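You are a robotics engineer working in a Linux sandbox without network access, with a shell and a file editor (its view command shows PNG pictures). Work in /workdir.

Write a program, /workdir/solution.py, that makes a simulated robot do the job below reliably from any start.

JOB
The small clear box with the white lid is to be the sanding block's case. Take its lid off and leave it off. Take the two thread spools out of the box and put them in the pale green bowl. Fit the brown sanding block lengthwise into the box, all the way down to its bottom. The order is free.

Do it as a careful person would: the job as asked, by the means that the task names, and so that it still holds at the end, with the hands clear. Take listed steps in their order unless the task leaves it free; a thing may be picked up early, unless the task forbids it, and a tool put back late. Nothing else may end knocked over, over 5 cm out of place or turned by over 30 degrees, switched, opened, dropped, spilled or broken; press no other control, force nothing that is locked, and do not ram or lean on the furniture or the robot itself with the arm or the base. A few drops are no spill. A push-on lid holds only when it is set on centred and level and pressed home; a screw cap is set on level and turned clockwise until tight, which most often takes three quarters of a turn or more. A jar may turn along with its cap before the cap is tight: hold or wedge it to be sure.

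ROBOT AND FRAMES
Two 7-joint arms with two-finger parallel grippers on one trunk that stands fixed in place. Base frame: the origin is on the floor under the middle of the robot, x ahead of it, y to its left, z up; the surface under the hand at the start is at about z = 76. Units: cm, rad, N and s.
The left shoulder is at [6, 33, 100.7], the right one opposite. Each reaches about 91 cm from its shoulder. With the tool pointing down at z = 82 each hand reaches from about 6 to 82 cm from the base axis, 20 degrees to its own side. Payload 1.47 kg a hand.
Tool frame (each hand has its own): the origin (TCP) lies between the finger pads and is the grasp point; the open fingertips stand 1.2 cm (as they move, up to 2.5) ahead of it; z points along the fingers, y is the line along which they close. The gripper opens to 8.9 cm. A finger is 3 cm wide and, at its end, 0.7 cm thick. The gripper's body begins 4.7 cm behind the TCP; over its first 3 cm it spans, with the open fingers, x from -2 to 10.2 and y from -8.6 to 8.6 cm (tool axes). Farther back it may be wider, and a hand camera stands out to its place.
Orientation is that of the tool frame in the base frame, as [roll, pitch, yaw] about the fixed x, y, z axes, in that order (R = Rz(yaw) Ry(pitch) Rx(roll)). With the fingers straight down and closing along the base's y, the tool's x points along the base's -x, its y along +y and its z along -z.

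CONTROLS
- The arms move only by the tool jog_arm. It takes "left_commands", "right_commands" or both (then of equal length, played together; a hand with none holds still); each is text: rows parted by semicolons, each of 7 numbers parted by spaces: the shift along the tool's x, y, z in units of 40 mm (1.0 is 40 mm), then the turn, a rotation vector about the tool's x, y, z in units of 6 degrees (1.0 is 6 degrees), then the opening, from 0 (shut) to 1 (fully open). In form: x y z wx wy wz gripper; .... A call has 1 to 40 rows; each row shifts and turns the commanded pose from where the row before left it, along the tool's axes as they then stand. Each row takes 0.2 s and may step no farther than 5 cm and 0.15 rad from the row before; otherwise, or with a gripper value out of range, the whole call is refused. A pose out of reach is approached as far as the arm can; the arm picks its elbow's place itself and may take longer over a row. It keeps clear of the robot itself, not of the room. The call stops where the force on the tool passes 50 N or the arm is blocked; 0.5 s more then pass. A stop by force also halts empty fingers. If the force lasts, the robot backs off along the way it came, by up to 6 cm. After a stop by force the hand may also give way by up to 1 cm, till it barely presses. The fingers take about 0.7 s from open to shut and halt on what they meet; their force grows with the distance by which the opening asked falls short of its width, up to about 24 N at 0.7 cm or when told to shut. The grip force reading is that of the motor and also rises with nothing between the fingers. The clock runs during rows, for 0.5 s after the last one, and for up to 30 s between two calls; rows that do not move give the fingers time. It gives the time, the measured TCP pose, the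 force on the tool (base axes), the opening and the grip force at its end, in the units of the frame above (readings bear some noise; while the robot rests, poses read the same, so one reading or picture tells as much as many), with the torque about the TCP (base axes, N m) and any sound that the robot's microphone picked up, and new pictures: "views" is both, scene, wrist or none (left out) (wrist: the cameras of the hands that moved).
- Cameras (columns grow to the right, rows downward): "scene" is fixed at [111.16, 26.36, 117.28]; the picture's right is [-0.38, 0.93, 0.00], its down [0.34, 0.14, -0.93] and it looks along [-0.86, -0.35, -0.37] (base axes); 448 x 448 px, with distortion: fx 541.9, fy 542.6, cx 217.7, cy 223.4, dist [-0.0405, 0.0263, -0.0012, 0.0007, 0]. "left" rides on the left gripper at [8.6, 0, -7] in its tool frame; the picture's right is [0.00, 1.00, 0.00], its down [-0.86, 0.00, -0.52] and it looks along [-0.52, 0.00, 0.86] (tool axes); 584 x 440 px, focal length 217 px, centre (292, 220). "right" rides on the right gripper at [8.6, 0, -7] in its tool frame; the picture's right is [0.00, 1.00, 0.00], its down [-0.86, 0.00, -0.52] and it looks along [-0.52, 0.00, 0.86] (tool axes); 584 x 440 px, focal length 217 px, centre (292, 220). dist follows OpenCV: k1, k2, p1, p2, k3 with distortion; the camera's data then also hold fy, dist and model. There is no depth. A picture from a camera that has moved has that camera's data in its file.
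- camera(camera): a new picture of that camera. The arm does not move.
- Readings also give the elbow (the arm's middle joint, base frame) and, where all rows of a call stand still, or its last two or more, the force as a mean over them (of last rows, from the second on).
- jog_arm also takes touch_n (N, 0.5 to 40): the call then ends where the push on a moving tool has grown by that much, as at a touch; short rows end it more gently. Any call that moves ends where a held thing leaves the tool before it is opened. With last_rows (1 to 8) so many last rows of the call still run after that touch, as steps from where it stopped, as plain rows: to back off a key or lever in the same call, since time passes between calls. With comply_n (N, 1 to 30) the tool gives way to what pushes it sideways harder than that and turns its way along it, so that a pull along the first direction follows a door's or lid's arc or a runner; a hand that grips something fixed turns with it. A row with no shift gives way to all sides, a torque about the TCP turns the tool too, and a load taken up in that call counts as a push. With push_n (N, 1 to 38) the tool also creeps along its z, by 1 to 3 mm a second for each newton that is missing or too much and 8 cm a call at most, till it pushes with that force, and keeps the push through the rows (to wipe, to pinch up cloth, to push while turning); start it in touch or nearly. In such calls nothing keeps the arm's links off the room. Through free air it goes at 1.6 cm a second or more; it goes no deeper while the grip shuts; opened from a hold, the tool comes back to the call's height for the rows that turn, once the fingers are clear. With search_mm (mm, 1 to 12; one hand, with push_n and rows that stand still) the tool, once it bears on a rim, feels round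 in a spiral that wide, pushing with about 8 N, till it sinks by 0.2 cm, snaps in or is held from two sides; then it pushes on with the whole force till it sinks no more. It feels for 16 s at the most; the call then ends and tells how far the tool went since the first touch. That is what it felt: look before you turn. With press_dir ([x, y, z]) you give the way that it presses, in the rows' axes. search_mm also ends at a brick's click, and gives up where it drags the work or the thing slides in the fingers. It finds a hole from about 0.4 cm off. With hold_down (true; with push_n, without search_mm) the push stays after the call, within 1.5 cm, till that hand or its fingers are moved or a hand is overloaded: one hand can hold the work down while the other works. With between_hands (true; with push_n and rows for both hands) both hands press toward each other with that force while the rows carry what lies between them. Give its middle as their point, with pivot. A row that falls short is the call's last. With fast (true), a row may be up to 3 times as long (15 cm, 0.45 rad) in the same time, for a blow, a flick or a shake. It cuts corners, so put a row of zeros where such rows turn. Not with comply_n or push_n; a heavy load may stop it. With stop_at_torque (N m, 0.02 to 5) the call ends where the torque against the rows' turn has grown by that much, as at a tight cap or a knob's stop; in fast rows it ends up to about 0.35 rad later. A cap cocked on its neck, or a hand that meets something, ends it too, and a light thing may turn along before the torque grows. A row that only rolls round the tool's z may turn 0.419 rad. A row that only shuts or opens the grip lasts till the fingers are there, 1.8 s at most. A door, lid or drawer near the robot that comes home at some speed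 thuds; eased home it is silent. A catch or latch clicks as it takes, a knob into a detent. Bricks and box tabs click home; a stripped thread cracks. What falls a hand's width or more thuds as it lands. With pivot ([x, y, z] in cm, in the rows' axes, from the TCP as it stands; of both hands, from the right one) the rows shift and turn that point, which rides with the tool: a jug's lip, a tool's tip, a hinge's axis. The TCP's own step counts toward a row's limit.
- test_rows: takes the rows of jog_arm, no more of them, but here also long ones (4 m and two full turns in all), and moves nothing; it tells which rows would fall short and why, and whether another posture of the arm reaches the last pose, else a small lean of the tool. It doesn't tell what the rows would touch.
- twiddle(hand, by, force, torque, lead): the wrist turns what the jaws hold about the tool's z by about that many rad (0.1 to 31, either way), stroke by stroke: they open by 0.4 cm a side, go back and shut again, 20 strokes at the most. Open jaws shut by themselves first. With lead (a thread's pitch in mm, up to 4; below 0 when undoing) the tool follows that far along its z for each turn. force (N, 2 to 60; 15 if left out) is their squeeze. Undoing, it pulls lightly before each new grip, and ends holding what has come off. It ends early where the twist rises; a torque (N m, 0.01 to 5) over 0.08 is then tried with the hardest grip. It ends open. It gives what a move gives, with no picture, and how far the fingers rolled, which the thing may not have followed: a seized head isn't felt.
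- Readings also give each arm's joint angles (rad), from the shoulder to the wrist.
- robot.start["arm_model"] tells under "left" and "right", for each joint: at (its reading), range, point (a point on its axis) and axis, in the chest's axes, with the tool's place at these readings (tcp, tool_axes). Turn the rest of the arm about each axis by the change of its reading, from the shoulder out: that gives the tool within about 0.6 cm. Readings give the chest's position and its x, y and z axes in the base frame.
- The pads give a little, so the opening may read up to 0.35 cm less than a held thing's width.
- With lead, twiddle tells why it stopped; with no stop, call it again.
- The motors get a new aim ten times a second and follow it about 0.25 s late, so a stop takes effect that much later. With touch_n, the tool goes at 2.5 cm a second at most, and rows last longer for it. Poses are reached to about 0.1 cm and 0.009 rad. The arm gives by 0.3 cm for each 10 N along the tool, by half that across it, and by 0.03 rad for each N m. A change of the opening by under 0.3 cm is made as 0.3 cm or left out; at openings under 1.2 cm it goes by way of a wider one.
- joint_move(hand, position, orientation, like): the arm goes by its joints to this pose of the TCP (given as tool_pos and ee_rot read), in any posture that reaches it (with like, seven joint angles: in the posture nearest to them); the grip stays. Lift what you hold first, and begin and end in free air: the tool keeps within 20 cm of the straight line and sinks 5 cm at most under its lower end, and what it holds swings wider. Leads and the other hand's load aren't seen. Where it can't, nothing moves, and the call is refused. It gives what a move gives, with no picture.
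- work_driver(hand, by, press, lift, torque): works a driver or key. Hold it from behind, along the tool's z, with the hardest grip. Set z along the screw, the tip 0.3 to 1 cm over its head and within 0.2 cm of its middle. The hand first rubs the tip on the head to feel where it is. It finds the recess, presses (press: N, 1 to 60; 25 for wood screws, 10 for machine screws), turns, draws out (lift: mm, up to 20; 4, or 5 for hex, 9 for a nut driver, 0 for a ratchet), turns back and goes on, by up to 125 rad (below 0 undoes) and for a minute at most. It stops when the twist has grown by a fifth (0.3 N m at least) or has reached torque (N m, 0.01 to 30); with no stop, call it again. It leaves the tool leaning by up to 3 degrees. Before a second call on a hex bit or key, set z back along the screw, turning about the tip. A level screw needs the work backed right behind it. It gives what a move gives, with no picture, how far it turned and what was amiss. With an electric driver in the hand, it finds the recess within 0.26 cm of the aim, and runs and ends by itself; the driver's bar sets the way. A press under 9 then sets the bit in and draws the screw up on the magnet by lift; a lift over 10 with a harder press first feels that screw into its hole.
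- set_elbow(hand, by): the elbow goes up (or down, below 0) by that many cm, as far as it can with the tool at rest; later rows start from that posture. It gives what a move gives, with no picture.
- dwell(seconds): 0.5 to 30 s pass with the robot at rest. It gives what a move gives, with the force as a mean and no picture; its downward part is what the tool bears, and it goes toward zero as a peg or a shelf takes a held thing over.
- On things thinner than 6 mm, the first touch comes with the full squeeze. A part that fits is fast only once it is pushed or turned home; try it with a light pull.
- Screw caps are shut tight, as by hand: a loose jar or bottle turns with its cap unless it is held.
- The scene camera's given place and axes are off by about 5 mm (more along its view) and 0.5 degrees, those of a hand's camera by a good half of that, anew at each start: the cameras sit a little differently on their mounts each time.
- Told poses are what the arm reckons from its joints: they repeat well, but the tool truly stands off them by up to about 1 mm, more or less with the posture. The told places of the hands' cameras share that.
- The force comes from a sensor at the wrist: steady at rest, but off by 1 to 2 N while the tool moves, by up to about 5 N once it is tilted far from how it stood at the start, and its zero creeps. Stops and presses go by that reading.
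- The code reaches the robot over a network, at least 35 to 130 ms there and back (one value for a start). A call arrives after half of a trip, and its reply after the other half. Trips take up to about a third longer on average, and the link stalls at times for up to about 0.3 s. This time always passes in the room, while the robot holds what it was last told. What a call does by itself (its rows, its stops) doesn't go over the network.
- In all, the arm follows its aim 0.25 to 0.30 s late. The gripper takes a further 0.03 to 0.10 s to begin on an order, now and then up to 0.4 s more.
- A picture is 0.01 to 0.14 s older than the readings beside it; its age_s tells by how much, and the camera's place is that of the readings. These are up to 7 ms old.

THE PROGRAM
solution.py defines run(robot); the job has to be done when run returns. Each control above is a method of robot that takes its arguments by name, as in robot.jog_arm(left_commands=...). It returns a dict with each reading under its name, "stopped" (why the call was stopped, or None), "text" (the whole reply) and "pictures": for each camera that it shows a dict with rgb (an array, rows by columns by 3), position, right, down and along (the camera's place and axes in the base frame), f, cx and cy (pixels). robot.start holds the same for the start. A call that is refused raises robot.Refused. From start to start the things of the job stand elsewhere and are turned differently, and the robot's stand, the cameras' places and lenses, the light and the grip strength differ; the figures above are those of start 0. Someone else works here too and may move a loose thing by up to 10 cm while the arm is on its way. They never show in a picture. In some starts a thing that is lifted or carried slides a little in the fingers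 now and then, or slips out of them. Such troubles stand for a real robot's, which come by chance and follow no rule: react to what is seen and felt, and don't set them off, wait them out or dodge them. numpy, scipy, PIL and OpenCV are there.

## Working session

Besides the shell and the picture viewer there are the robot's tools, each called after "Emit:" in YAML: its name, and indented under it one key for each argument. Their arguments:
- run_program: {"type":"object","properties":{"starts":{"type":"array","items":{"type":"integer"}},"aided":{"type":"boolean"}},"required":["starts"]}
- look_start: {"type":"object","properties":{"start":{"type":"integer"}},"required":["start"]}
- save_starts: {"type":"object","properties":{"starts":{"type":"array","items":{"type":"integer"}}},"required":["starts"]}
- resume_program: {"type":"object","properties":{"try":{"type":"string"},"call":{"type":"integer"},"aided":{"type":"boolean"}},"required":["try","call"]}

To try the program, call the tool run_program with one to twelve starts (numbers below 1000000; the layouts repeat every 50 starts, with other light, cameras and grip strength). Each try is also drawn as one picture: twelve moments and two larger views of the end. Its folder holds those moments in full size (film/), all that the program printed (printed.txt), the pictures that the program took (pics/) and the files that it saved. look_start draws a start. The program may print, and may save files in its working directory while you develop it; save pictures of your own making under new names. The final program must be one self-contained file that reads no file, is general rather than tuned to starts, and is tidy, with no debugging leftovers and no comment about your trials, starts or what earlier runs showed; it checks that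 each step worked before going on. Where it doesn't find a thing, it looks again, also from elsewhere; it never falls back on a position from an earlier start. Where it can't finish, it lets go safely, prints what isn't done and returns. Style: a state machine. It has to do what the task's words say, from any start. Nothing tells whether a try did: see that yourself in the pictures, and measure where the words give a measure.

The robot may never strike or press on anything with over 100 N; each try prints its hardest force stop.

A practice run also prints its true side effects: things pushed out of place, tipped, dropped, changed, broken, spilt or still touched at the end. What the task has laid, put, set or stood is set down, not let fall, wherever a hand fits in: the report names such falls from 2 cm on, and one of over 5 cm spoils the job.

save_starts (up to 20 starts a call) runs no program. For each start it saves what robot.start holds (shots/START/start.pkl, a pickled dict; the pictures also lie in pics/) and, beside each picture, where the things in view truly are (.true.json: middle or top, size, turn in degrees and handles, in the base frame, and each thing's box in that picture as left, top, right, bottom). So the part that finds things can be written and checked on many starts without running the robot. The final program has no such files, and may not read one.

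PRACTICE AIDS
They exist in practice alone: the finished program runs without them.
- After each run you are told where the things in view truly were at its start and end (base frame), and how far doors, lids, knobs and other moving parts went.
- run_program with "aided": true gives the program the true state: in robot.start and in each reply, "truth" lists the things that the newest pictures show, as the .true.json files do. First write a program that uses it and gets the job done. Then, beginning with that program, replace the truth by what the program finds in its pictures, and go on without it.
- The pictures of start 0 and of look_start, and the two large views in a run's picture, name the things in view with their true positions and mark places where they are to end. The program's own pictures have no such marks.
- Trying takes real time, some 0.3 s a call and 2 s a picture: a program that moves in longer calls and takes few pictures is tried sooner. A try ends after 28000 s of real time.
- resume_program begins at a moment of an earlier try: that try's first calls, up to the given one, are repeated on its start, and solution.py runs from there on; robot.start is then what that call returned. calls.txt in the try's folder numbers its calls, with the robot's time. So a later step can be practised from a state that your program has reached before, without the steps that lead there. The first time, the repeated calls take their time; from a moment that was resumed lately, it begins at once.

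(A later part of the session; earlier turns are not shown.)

```bash
cd /workdir && cat p5_job.py
```

```text
# ----------------------------------------------------------------------- state machine

class State(Enum):
    PREPARE = auto()
    SURVEY = auto()
    CALIBRATE = auto()
    CHECK_LID = auto()
    HOLD_BOX = auto()
    PULL_LID = auto()
    PICK_LID = auto()
    PARK_LID = auto()
    CHECK_SPOOLS = auto()
    PICK_SPOOL = auto()
    PUT_SPOOL = auto()
    CHECK_BLOCK = auto()
    PICK_BLOCK = auto()
    FIT_BLOCK = auto()
    SEAT_BLOCK = auto()
    SET_ASIDE = auto()
    DRAG_CLEAR = auto()
    RECOVER = auto()
    DONE = auto()


class Job:
    """Each state is the method of its name: it does one step and gives the next state."""
    MOST_SETBACKS = 14
    MOST_STEPS = 150
    GOALS = {State.CHECK_LID: 'the lid off the box',
             State.CHECK_SPOOLS: 'both spools in the bowl',
             State.CHECK_BLOCK: 'the block down in the box'}

    def __init__(self, robot):
        link = Link(robot)
        self.hands = {name: Hand(link, name) for name in SIDES}
        self.hand = self.hands['left']  # the hand at work
        self.things = {}                # the newest pose of each thing that has been seen
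        self.overview = None            # the newest view of the whole table
        self.target = None              # name of the thing in work
        self.grasp = None
        self.held = None                # pose of the held thing in the hand's frame
        self.sagging = False            # whether the held block has slid, its free end down
        self.low_end = 1
        self.pulled = False             # whether the lid has ever been pulled at
        self.lid_picks = 0
        self.dragged = None             # name of the thing dragged since the last grip
        self.seated = None              # whether the block was felt on the bottom, once pressed
        self.open_goals = set(self.GOALS)

    def run(self):
        state, setbacks = State.PREPARE, 0
        for _ in range(self.MOST_STEPS):
            try:
                state = self.step(state)
            except Setback as setback:
                print(f'{state.name}: {setback}')
                state, setbacks = self.remedy(state, setback), setbacks + 1
            if state is State.DONE or setbacks > self.MOST_SETBACKS:
                break
        self.finish()

    def step(self, state):
        return getattr(self, state.name.lower())()

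    def remedy(self, state, setback):
        """The state to go on with after a setback."""
        if isinstance(setback, Cramped):
            return State.DRAG_CLEAR
        if state in (State.PUT_SPOOL, State.FIT_BLOCK) and self.hand.held_width is not None:
            return State.SET_ASIDE
        return State.RECOVER

    def finish(self):
        for hand in self.hands_in_order():
            try:
                self.let_go(hand)
                hand.travel(hand.home)
            except Setback as setback:
                print(f'While clearing the hands: {setback}')
        left = [text for goal, text in self.GOALS.items() if goal in self.open_goals]
        print('Not done: ' + '; '.join(left) if left else 'Done: ' + '; '.join(self.GOALS.values()))

    # Helpers of the states.

    def hands_in_order(self):
        """The hands, the higher one first."""
        return sorted(self.hands.values(), key=lambda hand: -hand.pose.pos[2])

    def use(self, name):
        """Put a hand to work, with the other one out of its way."""
        for hand in self.hands.values():
            if hand.name != name and hand.pose.apart(hand.home) > 2:
                hand.travel(hand.home)
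        self.hand = self.hands[name]
        return self.hand

    def let_go(self, hand):
        """Set down what a hand holds and bring the hand up into free air."""
        level = hand.pose.lean > 60 and hand.pose.pos[2] < TABLE + 8
        if hand.held_width is not None and not level:
            hand.go(hand.pose.at_height(TABLE + 2), step=0.3, touch=3)
        if hand.opening == 0:
            hand.release()
        if level:
            hand.go(hand.pose.shifted(Pose.at(0, 0, 0, hand.pose.yaw).world([-6, 0, 1])), step=1)
        if hand.pose.pos[2] < TRAVEL_HEIGHT:
            hand.go(hand.pose.at_height(TRAVEL_HEIGHT), step=1.5)

    def look(self):
        """A view of the hand at work, without the thing that it holds."""
        view = self.hand.look()
        if self.hand.held_width is not None:
            if self.target == 'block' and self.grasp.direct:
                seen = find_held_block(view, self.held)
                if seen is None:
                    self.sagging = True
                    raise Setback('the block has slid in the fingers')
                self.held = seen
            margin = 1.08 if self.target == 'block' else 1.3
            view.hide((view.hand * self.held).world(margin * hull(self.target)))
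        return view

    def view_of(self, place, aside=0.0, height=20.0):
        """Look down on a place with the hand at work, or else with the other one."""
        names = sorted(SIDES, key=lambda name: name != self.hand.name)
        for back, name in product((11, 17, 23, 32), names):
            pose = Pose(place.pos + [-back, aside, 0], lean=back + 11).at_height(TABLE + height)
            if spare_reach(name, pose) > 1:
                self.use(name).travel(pose)
                return self.look()
        raise Setback('a place is too far away to look at')

    def update(self, name, view):
        """Note where a view shows a thing. Tell whether it does."""
        seen = locate(view, name, self.things.get(name))
        if seen is not None:
            self.things[name] = seen
            if name == 'lid' and self.lid_is_on():
                self.things.update(lid=seen.levelled(LID_ON_BOX), box=seen.levelled(TABLE))
        return seen is not None

    def find(self, name):
        """Find a thing near its last place, looking from several sides. Give that view."""
        blocked = self.hand.held_width is not None and self.target == 'block'
        for aside, height in ((16, 20), (-16, 20)) if blocked else ((0, 20), (7, 28), (-7, 28)):
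            view = self.view_of(self.things[name], aside, height)
            if self.update(name, view):
                return view
        del self.things[name]
        raise Setback(f'the {label(name)} is not where it was')

    def stays(self, name):
        """Look whether a thing is still in its place, and note where it is."""
        hand, pose, before = self.hand, self.hand.pose, self.things[name]
        if not self.update(name, self.look()):
            self.find(name)
            self.use(hand.name).travel(pose)
        return self.things[name].is_near(before)

    def review_box(self):
        """Look at the box, which slides at a light touch."""
        self.update('box', self.view_of(self.things['box']))

    def check_box(self, view):
        """Make sure of the box's place, unless the block covers it. Give a view of it."""
        block = self.things['block']
        covered = block.apart(self.things['box']) < 9 and block.pos[2] > TABLE + 4
        return view if self.update('box', view) or covered else self.find('box')

    def main_things(self):
        return 'bowl', 'block', 'box' if self.pulled else 'lid'

    def missing(self):
        return [name for name in self.main_things() if name not in self.things]

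    def lid_is_on(self):
        lid = self.things['lid']
        return not self.pulled or lid.is_near(lid.levelled(LID_ON_BOX), 0.5, 4)

    def in_bowl(self, name):
        return name in self.things and self.things[name].apart(self.things['bowl']) < 4.4

    def spools_outside(self):
        return [name for name in THREADS if name in self.things and not self.in_bowl(name)]

    def awkwardness(self, name):
        """Sorts the spools: one that can be grasped, stands and has room comes first."""
        room, _ = plan_drag(self.things, name, self.overview)
        return not spool_grasps(self.things, name), -min(room, 0.5), self.things[name].lean

    def approach(self, grasp):
        """Bring the open fingers round the target. Tell whether they are, or None if it moved."""
        name, hand = self.target, self.use(grasp.hand)
        on_thing = self.things[name].inverse() * grasp.pose
        hand.opening = grasp.opening
        hand.travel(hover_over(grasp.pose), height=hover_over(grasp.pose).pos[2] + 4)
        if not self.stays(name):
            return None
        goal = self.things[name] * on_thing
        hand.go(hover_over(goal))
        early = hand.lower(goal, beyond=grasp.feel, up=goal.turn[:, 2])
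        there = early is None or early < 0.6 + grasp.feel
        if there:
            seen = None if grasp.feel else locate(self.look(), name, self.things[name])
            if seen is None or seen.apart(self.things[name]) < 1.5:
                self.held = (goal if grasp.feel else hand.pose).inverse() * self.things[name]
                return True
        hand.go(hover_over(goal), step=1.5)
        return None if there or not self.stays(name) else False

    def pick(self, plan):
        """Take the target and lift it, following it if it moves while the hand comes near."""
        blocked = []
        for _ in range(6):
            grasp = next((grasp for grasp in plan(self.things, self.target)
                          if not any(grasp.pose.is_near(pose, 1.5, 20) for pose in blocked)), None)
            if grasp is None or len(blocked) > 2:
                break
            there = self.approach(grasp)
            if there:
                self.hand.grip(*grasp.widths)
                self.grasp, self.dragged, self.sagging = grasp, None, False
                if self.target in THREADS:
                    self.hand.go(hover_over(self.hand.pose), step=1.5)
                self.lift()
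                return
            if there is False:
                blocked.append(grasp.pose)
                self.review_box()
        raise Cramped(f'the fingers do not get round the {label(self.target)}')

    def lift(self, over=1.5, step=1.5):
        """Raise the held thing over the height of the box."""
        rise = TABLE + BOX_HEIGHT + over - underside(self.target, self.hand.pose * self.held)
        self.hand.go(self.hand.pose.raised(max(1.0, rise)), step)

    def take_up_again(self):
        """Find the target where it was left. Give the state that goes on with it."""
        self.let_go(self.hand)
        self.find(self.target)
        if self.missing():
            return State.SURVEY
        if self.target in THREADS:
            return State.CHECK_SPOOLS
        return State.CHECK_LID if self.target == 'lid' else State.CHECK_BLOCK

    def point_at(self, spot):
        """Bring shut fingers over a spot. Give the hand, and its pose when they are on the spot."""
        poses = [tips_at(Pose(spot, self.things['box'].yaw, lean), 0) for lean in (0, 15, 30)]
        choice = easiest(sorted(SIDES, key=lambda name: name != self.hand.name), poses)
        if choice is None:
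            raise Setback(f'no hand reaches the {label(self.target)}')
        hand, pose = self.use(choice[0]), choice[1]
        hand.open(0.0)
        hand.travel(pose.at_height(max(pose.pos[2] + 4, TRAVEL_HEIGHT + 1.5)))
        return hand, pose

    def press(self, end, force):
        """Press on one end of the block in the box. Give that end's height over the bottom."""
        spot = self.things['box'].world([3.2 * end, 0, BOTTOM - TABLE + 2 * BLOCK_HALF[2]])
        hand, pose = self.point_at(spot)
        hand.go(pose.raised(2), step=0.4, touch=4)
        if not hand.go(pose.raised(-1.2), step=0.12, touch=force):
            raise Setback('the fingers do not feel the block in the box')
        height = hand.pose.world(hand_points(0.0))[:, 2].min() - spot[2]
        hand.go(pose.raised(7), step=1.5)
        return height

    # The states.

    def prepare(self):
        """Turn the cameras outward, away from the robot."""
        for hand in self.hands.values():
            hand.go(hand.home)
        return State.SURVEY

    def survey(self):
        """Find the box, the bowl and the block from high up."""
        places = (('left', 41, 6), ('left', 52, 18), ('right', 46, -12), ('left', 32, 25))
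        for index, (name, x, y) in enumerate(places):
            hand = self.use(name)
            hand.opening = WIDE_OPEN
            hand.travel(Pose.at(x, y, TABLE + 34, lean=30))
            view = self.look()
            self.overview = self.overview if index else view
            for thing in self.main_things():
                self.update(thing, view)
            if not self.missing():
                calibrated = all(hand.sight for hand in self.hands.values())
                return State.CHECK_LID if calibrated else State.CALIBRATE
        raise Setback('not found: ' + ', '.join(self.missing()))

    def calibrate(self):
        """Learn how each camera sits and sees colours, from the open fingers against the table."""
        for hand in self.hands.values():
            for back, out in ((3, 38), (0, 31), (6, 45)):
                x, y = self.things['box'].pos[0] - back, out * SIDES[hand.name]
                hand.travel(Pose.at(min(x, 66), y, TABLE + 16, lean=28))
                view = hand.look()
                error = find_camera_error(view)
                if error is not None:
                    break
            hand.sight = Sight(np.zeros(3) if error is None else error, view.table_colour,
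                               self.overview.table_edge)
        return State.CHECK_LID

    def check_lid(self):
        """See whether the lid is on the box, lies in the way or is clear of it."""
        self.open_goals.add(State.CHECK_LID)
        self.target = 'lid'
        if not self.pulled:
            self.find('lid')
            return State.HOLD_BOX
        view = self.view_of(self.things['box'])
        if self.update('lid', view):
            if self.lid_is_on():
                return State.HOLD_BOX
            rim = self.things['box'].local(self.things['lid'].world(hull('lid')))
            propped = TABLE + rim[:, 2].max() > LID_ON_TABLE + 1.5
            if outline_distance(rim[:, :2], BOX_RIM).min() < 4 and (propped or self.lid_picks < 2):
                return State.PICK_LID
        view = self.check_box(view)
        for name in THREADS:
            if not self.in_bowl(name) and not self.update(name, view):
                self.things.pop(name, None)
        self.open_goals.remove(State.CHECK_LID)
        return State.CHECK_SPOOLS

    def hold_box(self):
        """The left hand takes the box's near end under the lid, while the right one watches."""
        left, right = self.hands['left'], self.use('right')
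        hold = Pose.at(-5.9, 0, 2.6, lean=68)

        def box_stays():
            before = self.things['box']
            if not self.update('lid', right.look()):
                raise Setback('the box is not where it was')
            return self.things['box'].is_near(before)

        right.travel(self.things['box'] * Pose.at(-2.5, -4.2, 22))
        box_stays()
        if not self.lid_is_on():
            return State.PICK_LID
        left.opening = WIDE_OPEN
        for _ in range(4):
            left.travel(self.things['box'] * hold.shifted([-7, 0, 7]))
            if box_stays():
                left.go(self.things['box'] * hold.shifted([-5.5, 0, 0.6]), step=0.5, touch=5)
                if box_stays():
                    break
        else:
            raise Setback('the box does not stay in its place')
        left.go(self.things['box'] * hold.shifted([-4, 0, 0]), step=0.5, touch=4)
        left.go(self.things['box'] * hold, step=0.5, touch=4)
        left.grip(7.2, 8.4)
        if not box_stays():
            raise Setback('the box is not well between the fingers')
        return State.PULL_LID

    def pull_lid(self):
        """Pinch the raised rim of the lid and pull the lid up off the held box."""
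        left, right = self.hands['left'], self.hands['right']
        box_width = left.held_width
        grasp = lid_pinch(self.things['lid'], side=-1)
        right.opening = grasp.opening
        right.go(grasp.pose.raised(2.5), step=2)
        early = right.lower(grasp.pose, beyond=grasp.feel)
        if early is None or early > 1.2:
            raise Setback('the fingers do not come down on the lid')
        right.grip(*grasp.widths)
        self.pulled = True
        self.held = grasp.pose.inverse() * self.things['lid']
        right.go(right.pose.raised(1.5), step=0.15)
        self.lift(over=3, step=0.7)
        if abs(left.gap - box_width) > 0.4:
            raise Setback('the box came up with its lid')
        return State.PARK_LID

    def pick_lid(self):
        """Take up a loose lid."""
        self.lid_picks += 1
        self.pick(lid_grasps)
        self.lift(over=3)
        return State.PARK_LID

    def park_lid(self):
        """Lay the lid on a bare part of the table, and see that it stays there."""
        hand = self.hand
        wish = self.things['box'].shifted([0, -19, 0])

        def goal(spot):
            lid = replace(spot.at_height(LID_ON_TABLE), yaw=self.held.yaw)
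            return lid * self.held.inverse()

        spot = free_spot(self.things, 'lid', self.overview, (10, 7),
                         lambda spot: wish.apart(spot) + strain(hand.name, goal(spot)))
        hand.go(goal(spot).at_height(hand.pose.pos[2]), step=2.5)
        height = hand.lower(goal(spot), beyond=2.0)
        self.things['lid'] = spot.at_height(LID_ON_TABLE)
        if height is None or height > 3:
            raise Setback('the lid does not meet the table')
        hand.release(0.2)
        self.let_go(hand)
        self.let_go(self.hands['left'])
        self.find('lid')
        self.use('left')
        return State.CHECK_LID

    def check_spools(self):
        """See which spools are in the bowl, and search for any whose place is not known."""
        self.open_goals.add(State.CHECK_SPOOLS)
        lost = [name for name in THREADS if name not in self.spools_outside()]
        for name in lost:
            self.things.pop(name, None)
        view = self.find('bowl')
        bowl, box = self.things['bowl'], self.things['box']
        places = [(bowl, 8), (box, 0), (bowl, -8), (box, 12), (box, -12),
                  *((Pose.at(x, y, TABLE), 0) for y in (15, 45, -15, -45) for x in (45, 72))]
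        while (lost := [name for name in lost if not self.update(name, view)]) and places:
            view = self.view_of(*places.pop(0))
        if self.spools_outside():
            self.target = min(self.spools_outside(), key=self.awkwardness)
            return State.PICK_SPOOL
        if not lost:
            self.open_goals.remove(State.CHECK_SPOOLS)
        return State.CHECK_BLOCK

    def pick_spool(self):
        self.pick(spool_grasps)
        return State.PUT_SPOOL if self.grasp.direct else State.SET_ASIDE

    def put_spool(self):
        hand, name = self.hand, self.target
        other = THREADS[1 - THREADS.index(name)]
        height = hand.pose.pos[2]
        for allowed in (1.0, 1.0, 1.8, 1.8, 3.0):
            goal = plan_put(self.things, name, self.grasp, self.held)
            if goal is None:
                break
            hand.go(goal.at_height(height))
            before = self.things['bowl']
            if self.stays('bowl'):
                goal = goal.shifted(self.things['bowl'].pos - before.pos)
                hand.go(goal.at_height(height))
                early = hand.lower(goal, beyond=1.4)
                if early is not None and early < allowed:
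                    self.things[name] = hand.pose * self.held
                    hand.release(0.9)
                    self.let_go(hand)
                    return State.CHECK_SPOOLS
                hand.go(hand.pose.at_height(height), step=1.5)
            self.update(other, self.find('bowl'))
            self.use(hand.name)
        return State.SET_ASIDE

    def check_block(self):
        self.open_goals.add(State.CHECK_BLOCK)
        view = self.find('block')
        block = self.things['block']
        if block.apart(self.things['box']) < 12:
            self.check_box(view)
        inside = self.things['box'].inverse() * block
        in_line = (np.abs(inside.pos[:2]) < [3, 1.5]).all() and abs(inside.turn[1, 1]) > 0.96
        on_edge = (container(self.things, 'block') and abs(inside.turn[0, 0]) > 0.96
                   and not in_line and underside('block', block) < BOTTOM + 0.5)
        if on_edge and self.dragged == 'block' and not block_grasps(self.things, 'block'):
            print('The block rests on a long edge on the bottom of the box.')
        elif not in_line or is_upright(block) or self.seated is False:
            self.target, self.seated = 'block', None
            return State.PICK_BLOCK
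        elif not self.seated:
            return State.SEAT_BLOCK
        self.open_goals.remove(State.CHECK_BLOCK)
        return State.DONE

    def pick_block(self):
        self.pick(block_grasps)
        self.held = held_block(self.hand.pose, self.hand.pose * self.held)
        if is_upright(self.things['block']):
            self.lift(over=3)
        return State.FIT_BLOCK if self.grasp.direct else State.SET_ASIDE

    def fit_block(self):
        """Lower the block's free end to the bottom of the box and let the other end follow."""
        hand = self.hand

        def hover():
            entry = plan_entry(self.things['box'], self.held)
            hand.go(entry.over)
            return entry

        doubted = None
        for _ in range(6):
            self.look()
            entry = plan_entry(self.things['box'], self.held)
            if entry.short > 2.5 or spare_reach(hand.name, entry.over) < -1:
                break
            beside = [entry.over.shifted(y * self.things['box'].turn[:, 1]) for y in (9, -9)]
            hand.go(min(beside, key=lambda pose: (spare_reach(hand.name, pose) < 0,
                                                  pose.apart(hand.pose))))
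            if not self.stays('box'):
                continue
            hover()
            box = self.things['box']
            seen = locate(self.look(), 'box', box) or doubted
            if not (seen and seen.is_near(box)):
                doubted = box
                continue
            entry = hover()
            if hand.go(entry.over.at_height(entry.hand.pos[2] + 0.8), step=0.4, touch=4):
                hand.go(entry.over, step=1)
                continue
            hand.go(entry.hand.raised(0.8), step=0.3, touch=4)
            hand.lower(entry.hand, beyond=entry.spare)
            self.things['block'], self.low_end = hand.pose * self.held, entry.way
            hand.release()
            self.let_go(hand)
            return State.CHECK_BLOCK
        return State.SET_ASIDE

    def seat_block(self):
        """Press both ends of the block down, and feel by their heights that it is on the bottom."""
        self.seated = False
        for force in (18, 25):
            heights = {end: self.press(end, push)
                       for end, push in ((self.low_end, 8), (-self.low_end, force))}
            self.low_end = min(heights, key=heights.get)
            if self.press(self.low_end, force - 10) < 0.8 and max(heights.values()) < 1.7:
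                self.seated = True
                return State.CHECK_LID
        raise Setback('the block does not go down to the bottom')

    def set_aside(self):
        """Set the held thing down where it can be taken anew, if possible by either hand."""
        hand, name = self.hand, self.target
        headroom = 8.5 if self.sagging else 2.0
        self.lift(over=headroom)
        start = hand.pose
        tilt = Pose.at(0, 0, 0, side=-SIDES[hand.name] * self.grasp.roll) * self.grasp.rest

        def goal(spot):
            return standing_on(spot.pos, name, tilt, self.held)

        def cost(spot):
            pose = goal(spot)
            room = clearance(self.things, pose.world(hand_points(self.grasp.opening)), name)
            strains = [min(strain(other, spot.raised(5)), 2) for other in SIDES]
            return (start.apart(spot) + crowding(room) + 20 * sum(strains)
                    + strain(hand.name, pose.raised(BOX_HEIGHT + headroom)))

        half = (6.5, 5.5) if name == 'block' else (3.5, 3.5)
        pose = goal(free_spot(self.things, name, self.overview, half, cost))
        hand.go(pose.raised(BOX_HEIGHT + headroom))
        if self.sagging:
            hand.go(pose.raised(2.5), step=0.3, touch=10)  # the table tilts it back
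        if hand.lower(pose, beyond=1.5) is None:
            raise Setback(f'the {label(name)} does not meet the table')
        self.things[name] = hand.pose * self.held
        hand.release(1.3)
        hand.go(hand.pose.backed(3), step=0.6)
        return self.take_up_again()

    def drag_clear(self):
        """Draw the target away from its neighbours, with the fingertips on its top."""
        name = self.dragged = self.target
        _, shift = plan_drag(self.things, name, self.overview)
        hand, pose = self.point_at(summit(name, self.things[name]) + 0.1 * shift)
        if hand.lower(pose, beyond=3) is None:
            raise Setback(f'the fingers do not feel the {label(name)}')
        hand.jog([[0] * 6] * 3 + hand.rows(hand.pose.shifted(shift), step=0.3), push_n=4)
        self.things[name] = self.things[name].shifted(shift)
        hand.go(hand.pose.raised(6.5), step=1)
        self.review_box()
        return self.take_up_again()

    def recover(self):
        for hand in self.hands_in_order():
            self.let_go(hand)
        return State.SURVEY


def run(robot):
    Job(robot).run()
```

```bash
cd /workdir && sed -n 1,110p p1_geom.py; ls runs | tail -5; ls runs/$(ls runs | tail -1) | head; ls shots | head -3; cat $(ls shots/0/pics/*scene*.true.json shots/0/*scene*.true.json 2>/dev/null | head -1)
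```

```text
"""Make the clear box the sanding block's case.

A state machine pulls the lid off the box and lays it aside, puts the two thread spools
in the bowl and fits the block into the box. Things are found by fitting their outlines
to the pictures of the hand cameras. Lengths are in cm, angles in degrees, forces in N.
"""
import math
from dataclasses import dataclass, replace
from enum import Enum, auto
from functools import cached_property, lru_cache
from itertools import product

import cv2
import numpy as np
from scipy.spatial.transform import Rotation

# The things. An outline is a rounded rectangle: half length, half width, corner radius.
TABLE = 76.0
BOTTOM = TABLE + 0.4
BOX_RIM = (8.1, 4.5, 2.9)
BOX_MOUTH = (6.95, 3.75, 2.3)
BOX_FOOT = (6.2, 3.4, 2.2)
BOX_HEIGHT = 6.1
LID_RIM = (8.4, 4.9, 3.1)
LID_ON_BOX = TABLE + 6.8
LID_ON_TABLE = TABLE + 2.7
BOWL_RADIUS = 5.9
BOWL_FOOT = 3.3
BOWL_HEIGHT = 5.1
BLOCK_HALF = np.array([5.5, 3.1, 1.5])
SPOOL_RADIUS = 1.4
SPOOL_HALF = 2.15
THREAD_RADIUS = 1.25
THREADS = ('yellow', 'green')
FLANGES = {'yellow': 'brown', 'green': 'white'}

# The robot. A hand's frame has x toward its camera and z from the fingers to the wrist.
SIDES = {'left': 1, 'right': -1}
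TOOL_AXES = np.diag([1.0, -1.0, -1.0])
WIDE_OPEN = 8.88
FINGER_HALF = 1.5
TRAVEL_HEIGHT = TABLE + 13.0


class Setback(Exception):
    """A step did not have the effect that it should have."""


class Cramped(Setback):
    """The fingers have no room round a thing."""


# ---------------------------------------------------------------------------- geometry

def wrap(angle, period=360.0):
    return (angle + period / 2) % period - period / 2


@dataclass(frozen=True, eq=False)
class Pose:
    """A place with a turn about the vertical, a rise of the x axis and a sideways roll."""
    pos: np.ndarray
    yaw: float = 0.0
    lean: float = 0.0
    side: float = 0.0

    @staticmethod
    def at(x, y, z, yaw=0.0, lean=0.0, side=0.0):
        return Pose(np.array([x, y, z], float), yaw, lean, side)

    @staticmethod
    def of(pos, turn):
        yaw = math.degrees(math.atan2(-turn[0, 1], turn[1, 1]))
        tilt = Pose.at(0, 0, 0, -yaw).turn @ turn
        lean, side = np.degrees(np.arctan2([-tilt[0, 2], tilt[2, 1]], [tilt[0, 0], tilt[1, 1]]))
        return Pose(np.array(pos, float), yaw, lean, side)

    @cached_property
    def turn(self):
        (cy, sy), (cs, ss), (cl, sl) = [(math.cos(a), math.sin(a)) for a in
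                                        map(math.radians, (self.yaw, self.side, self.lean))]
        return (np.array([[cy, -sy, 0], [sy, cy, 0], [0, 0, 1]])
                @ np.array([[cl, 0, -sl], [-ss * sl, cs, -ss * cl], [cs * sl, ss, cs * cl]]))

    def world(self, points):
        return np.asarray(points) @ self.turn.T + self.pos

    def local(self, points):
        return (np.asarray(points) - self.pos) @ self.turn

    def __mul__(self, other):
        return Pose.of(self.world(other.pos), self.turn @ other.turn)

    def inverse(self):
        return Pose.of(self.local([0, 0, 0]), self.turn.T)

    def shifted(self, shift):
        return replace(self, pos=self.pos + shift)

    def raised(self, height):
        return self.shifted([0, 0, height])

    def backed(self, distance):
        """Moved along its own z, as a hand is that draws back."""
        return self.shifted(distance * self.turn[:, 2])

    def at_height(self, z):
        return self.raised(z - self.pos[2])

    def levelled(self, z):
053_start45
053_start46
053_start47
053_start48
053_start49
calls.txt
film
film.png
pics
printed.txt
solution.py
0
1
10
{"time_s": 0.0, "things": [{"name": "notions box", "centre": [58.0, -10.0, 79.0], "size": [16.2, 9.0, 6.1], "yaw": 0.0, "tilt": 0, "foot_top_z": [76.0, 82.1], "box": [62, 294, 158, 365]}, {"name": "bead bowl", "centre": [50.2, 15.9, 78.6], "size": [12.0, 11.7, 5.1], "yaw": 18.0, "tilt": 0, "foot_top_z": [76.0, 81.1], "box": [269, 289, 364, 361]}, {"name": "thread spool", "centre": [61.0, -10.0, 78.5], "size": [2.8, 2.8, 4.3], "yaw": -90.0, "tilt": 0, "foot_top_z": [76.4, 80.7], "box": [92, 336, 112, 348]}, {"name": "sanding block", "centre": [63.9, 9.4, 77.5], "size": [11.0, 6.2, 3.0], "yaw": 77.0, "tilt": 0, "foot_top_z": [76.0, 79.0], "box": [178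, 347, 287, 430]}, {"name": "lid", "centre": [58.0, -10.0, 81.9], "size": [17.0, 9.8, 1.7], "yaw": 0.0, "tilt": 0, "foot_top_z": [81.1, 82.8], "box": [48, 261, 165, 346]}, {"name": "spring clamp", "centre": [69.3, 25.5, 76.5], "size": [5.9, 1.3, 1.1], "yaw": -75.0, "tilt": 0, "foot_top_z": [76.0, 77.1]}, {"name": "fifth clamp jaw", "centre": [70.5, 26.1, 76.5], "moves": "turns", "axis": [0.0, 0.0, 1.0], "pivot": [70.0, 25.5, 76.5], "now": -0.0, "shut_open": [0.0, 34.0]}, {"name": "glue stick", "centre": [77.3, -29.9, 77.4], "moves": "slides", "axis": [0.99, 0.1, 0.0], "now": 0.0, "shut_open": [0.0, 6.0]}, {"name": "spring clamp", "centre": [71.3, 32.0, 76.5], "size": [5.9, 1.3, 1.1], "yaw": -24.0, "tilt": 0, "foot_top_z": [76.0, 77.1]}, {"name": "fourth clamp jaw", "centre": [71.5, 33.3, 76.5], "moves": "turns", "axis": [0.0, 0.0, 1.0], "pivot": [71.7, 32.5, 76.5], "now": -0.0, "shut_open": [0.0, 34.0]}]}
```

View /workdir/runs/053_start49/film.png

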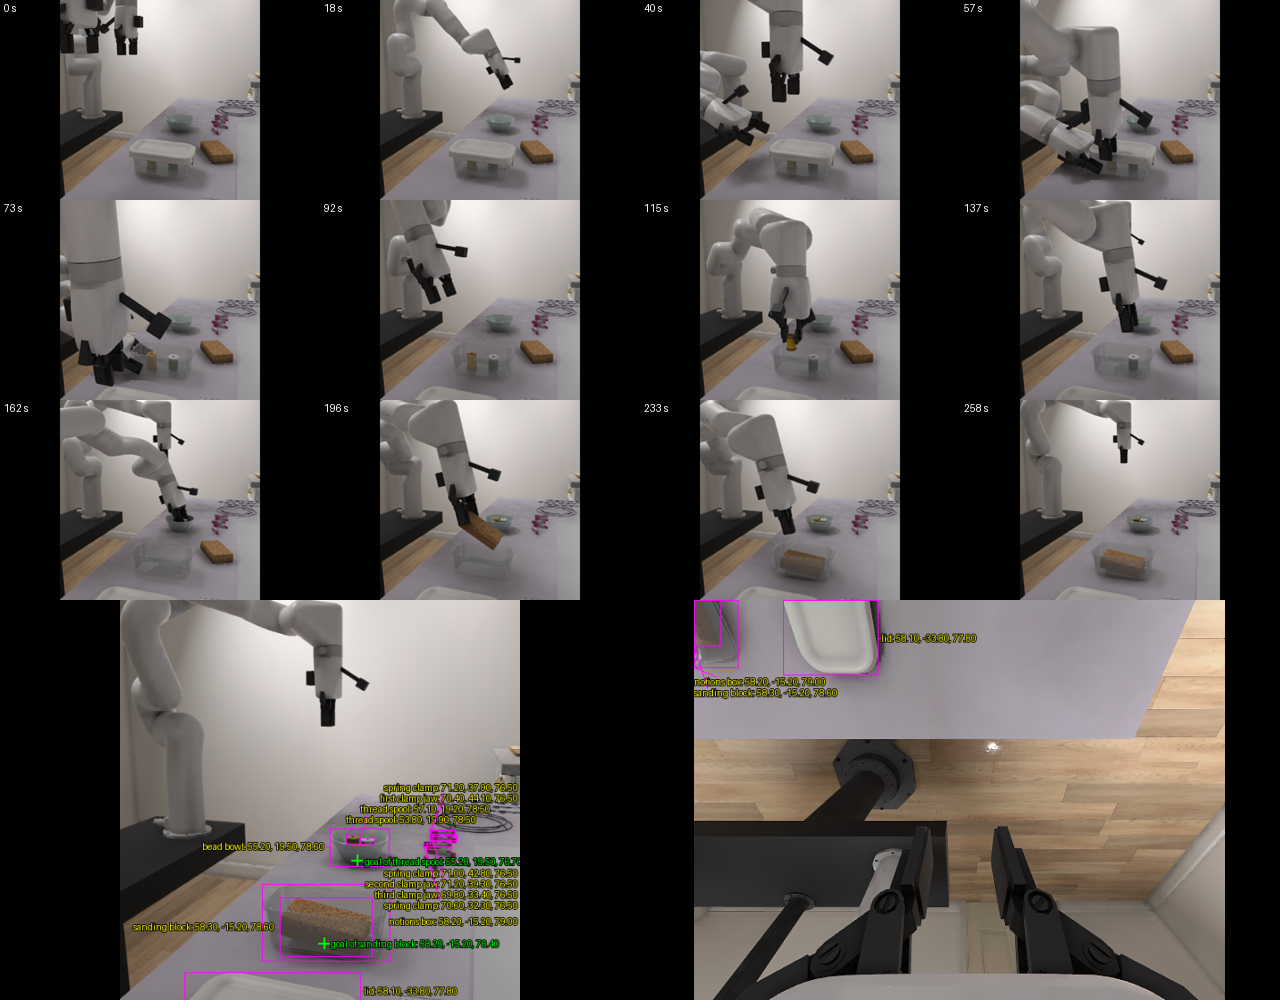

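```bash
cd /workdir && md5sum solution.py && for d in runs/05[0-3]_*; do m=$(md5sum < $d/solution.py | cut -c1-8); echo "== $d $m"; cat $d/printed.txt | cut -c1-160; done
```

```text
8846151d6e8692c1a9612e73298aacee  solution.py
== runs/050_start127 28c90990
! see n1 SURVEY block: 61.0 -13.1 82.0 y7 l87 s-63 | ([60.8, -10.4, 81.9], -9.0, 90)
! see n8 CHECK_BLOCK box: None | ([58.1, -7.8, 79.0], 10.0, 0)
[([58.1, -7.8, 79.0], 10.0, 0), ([60.7, -7.4, 81.9], 4.0, 90)] 60.7 -7.4 81.5 y8 l90 s0
! see n15 FIT_BLOCK box: None | ([58.1, -7.8, 79.0], 10.0, 0)
Done: the lid off the box; both spools in the bowl; the block down in the box
looks 22 cpu 8 press [0.43, 1.06, 0.36]
== runs/051_start130 1c81f864
n8 PARK_LID: forced drop 0.00
n11 PICK_LID: the right fingers stopped at 0.0 cm
n19 PUT_SPOOL: forced drop 0.14
n35 FIT_BLOCK: forced drop 0.11
Done: the lid off the box; both spools in the bowl; the block down in the box
looks 48 cpu 20 press [0.55, 1.23, 0.5]
== runs/051_start131 1c81f864
n8 PARK_LID: forced drop 0.30
n16 PUT_SPOOL: forced drop 0.00
n32 FIT_BLOCK: forced drop 0.32
! see n39 FIT_BLOCK box: None | ([63.0, -14.9, 79.0], 1.0, 0)
! see n41 FIT_BLOCK box: None | ([63.0, -14.9, 79.0], 1.0, 0)
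! see n44 FIT_BLOCK box: None | ([63.0, -14.9, 79.0], 1.0, 0)
Done: the lid off the box; both spools in the bowl; the block down in the box
looks 49 cpu 19 press [0.52, 1.24, 0.52]
== runs/051_start132 1c81f864
n8 PARK_LID: forced drop 0.31
n16 PUT_SPOOL: forced drop 0.15
! see n17 CHECK_LID yellow: 54.0 -4.8 78.5 y0 l0 s0 | ([53.6, -6.0, 84.2], -92.0, 0)
! see n19 PICK_SPOOL yellow: 53.4 -3.3 77.6 y8 l90 s0 | ([53.6, -6.0, 84.2], -92.0, 0)
! see n20 PICK_SPOOL yellow: 53.0 -1.8 78.5 y0 l0 s0 | ([53.6, -6.0, 84.2], -92.0, 0)
! see n21 PICK_SPOOL yellow: 50.9 -3.8 78.5 y0 l0 s0 | ([53.6, -6.0, 84.2], -92.0, 0)
! see n22 PICK_SPOOL yellow: 54.1 -3.8 77.6 y4 l90 s0 | ([53.6, -6.0, 84.2], -92.0, 0)
moved 2.6 see n23 PICK_SPOOL yellow: 53.0 -6.2 78.5 y0 l0 s0 | ([53.6, -6.0, 84.2], -92.0, 0)
n24 PICK_SPOOL: the fingers do not get round the yellow spool
n39 FIT_BLOCK: forced drop 0.99
Done: the lid off the box; both spools in the bowl; the block down in the box
looks 52 cpu 26 press [0.51, 0.9, 0.46]
== runs/051_start133 1c81f864
n8 PARK_LID: forced drop 0.04
n16 PUT_SPOOL: forced drop 0.84
n25 PICK_SPOOL: the left hand lost what it held
n40 FIT_BLOCK: forced drop 0.97
moved 8.6 see n45 PICK_BLOCK block: 61.0 6.5 77.5 y-141 l-0 s0 | ([60.9, 6.7, 77.5], 39.0, 0)
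n48 PICK_BLOCK: the left hand lost what it held
held n54 -3.7 -0.0 -2.6 y0 l15 s0 -> None
n55 FIT_BLOCK: the block has slid in the fingers
aside block direct
n55 SET_ASIDE: the left hand lost what it held
Done: the lid off the box; both spools in the bowl; the block down in the box
looks 68 cpu 30 press [0.52, 1.23, 0.49]
== runs/051_start134 1c81f864
n8 PARK_LID: forced drop 0.00
n16 PUT_SPOOL: forced drop 0.04
n25 PUT_SPOOL: the left hand lost what it held
n42 FIT_BLOCK: forced drop 0.51
n50 FIT_BLOCK: the left hand lost what it held
Done: the lid off the box; both spools in the bowl; the block down in the box
looks 65 cpu 27 press [0.54, 1.23, 0.5]
== runs/051_start135 1c81f864
n8 PARK_LID: forced drop 0.22
n13 PUT_SPOOL: forced drop 0.33
! see n21 PICK_SPOOL yellow: 58.6 -2.2 77.6 y8 l90 s0 | ([58.0, -1.5, 77.4], 173.0, 90)
! see n28 FIT_BLOCK box: None | ([63.1, -10.2, 79.0], 1.0, 0)
n30 FIT_BLOCK: forced drop 0.29
n36 PICK_BLOCK: the right fingers stopped at 5.4 cm
! see n36 SURVEY block: 61.7 1.9 83.5 y128 l66 s5 | ([63.7, 2.8, 77.5], 41.0, 180)
aside block planned
Done: the lid off the box; both spools in the bowl; the block down in the box
looks 60 cpu 24 press [0.52, 1.21, 0.47]
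== runs/052_start136 8846151d
PARK_LID: the right hand lost what it held
FIT_BLOCK: the right hand lost what it held
Done: the lid off the box; both spools in the bowl; the block down in the box
== runs/052_start137 8846151d
Done: the lid off the box; both spools in the bowl; the block down in the box
== runs/052_start138 8846151d
Done: the lid off the box; both spools in the bowl; the block down in the box
== runs/052_start139 8846151d
Done: the lid off the box; both spools in the bowl; the block down in the box
== runs/052_start150 8846151d
Done: the lid off the box; both spools in the bowl; the block down in the box
== runs/052_start151 8846151d
Done: the lid off the box; both spools in the bowl; the block down in the box
== runs/052_start152 8846151d
Done: the lid off the box; both spools in the bowl; the block down in the box
== runs/052_start153 8846151d
PARK_LID: the right hand lost what it held
PUT_SPOOL: the left hand lost what it held
Done: the lid off the box; both spools in the bowl; the block down in the box
== runs/052_start154 8846151d
Done: the lid off the box; both spools in the bowl; the block down in the box
== runs/052_start155 8846151d
Done: the lid off the box; both spools in the bowl; the block down in the box
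== runs/053_start40 8846151d
Done: the lid off the box; both spools in the bowl; the block down in the box
== runs/053_start41 8846151d
Done: the lid off the box; both spools in the bowl; the block down in the box
== runs/053_start42 8846151d
Done: the lid off the box; both spools in the bowl; the block down in the box
== runs/053_start43 8846151d
PICK_BLOCK: the right hand lost what it held
PICK_BLOCK: the right hand lost what it held
PICK_BLOCK: the right hand lost what it held
Done: the lid off the box; both spools in the bowl; the block down in the box
== runs/053_start44 8846151d
PARK_LID: the right hand lost what it held
Done: the lid off the box; both spools in the bowl; the block down in the box
== runs/053_start45 8846151d
HOLD_BOX: the box is not where it was
Done: the lid off the box; both spools in the bowl; the block down in the box
== runs/053_start46 8846151d
PARK_LID: the right hand lost what it held
Done: the lid off the box; both spools in the bowl; the block down in the box
== runs/053_start47 8846151d
Done: the lid off the box; both spools in the bowl; the block down in the box
== runs/053_start48 8846151d
FIT_BLOCK: the block has slid in the fingers
SET_ASIDE: the right hand lost what it held
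PICK_BLOCK: the right hand lost what it held
Done: the lid off the box; both spools in the bowl; the block down in the box
== runs/053_start49 8846151d
Done: the lid off the box; both spools in the bowl; the block down in the box
```

```bash
cd /workdir && md5sum solution.py && python -c "import solution; print('run defined:', callable(solution.run))" && echo "imports:" && grep -nE "^(import|from) " solution.py && echo "file access / leftovers:" && (grep -nE "(^|[^._a-z])open\(|pickle|imwrite|imread|np\.(save|load)|truth|TODO|debug|time\.sleep" solution.py || echo none) && echo "tries with this exact file:" && for d in runs/*; do [ -f $d/solution.py ] && cmp -s $d/solution.py solution.py && echo $d; done | wc -l
```

```text
8846151d6e8692c1a9612e73298aacee  solution.py
run defined: True
imports:
7:import math
8:from dataclasses import dataclass, replace
9:from enum import Enum, auto
10:from functools import cached_property, lru_cache
11:from itertools import product
13:import cv2
14:import numpy as np
15:from scipy.spatial.transform import Rotation
file access / leftovers:
716:    def open(self, gap=WIDE_OPEN):
tries with this exact file:
20
```

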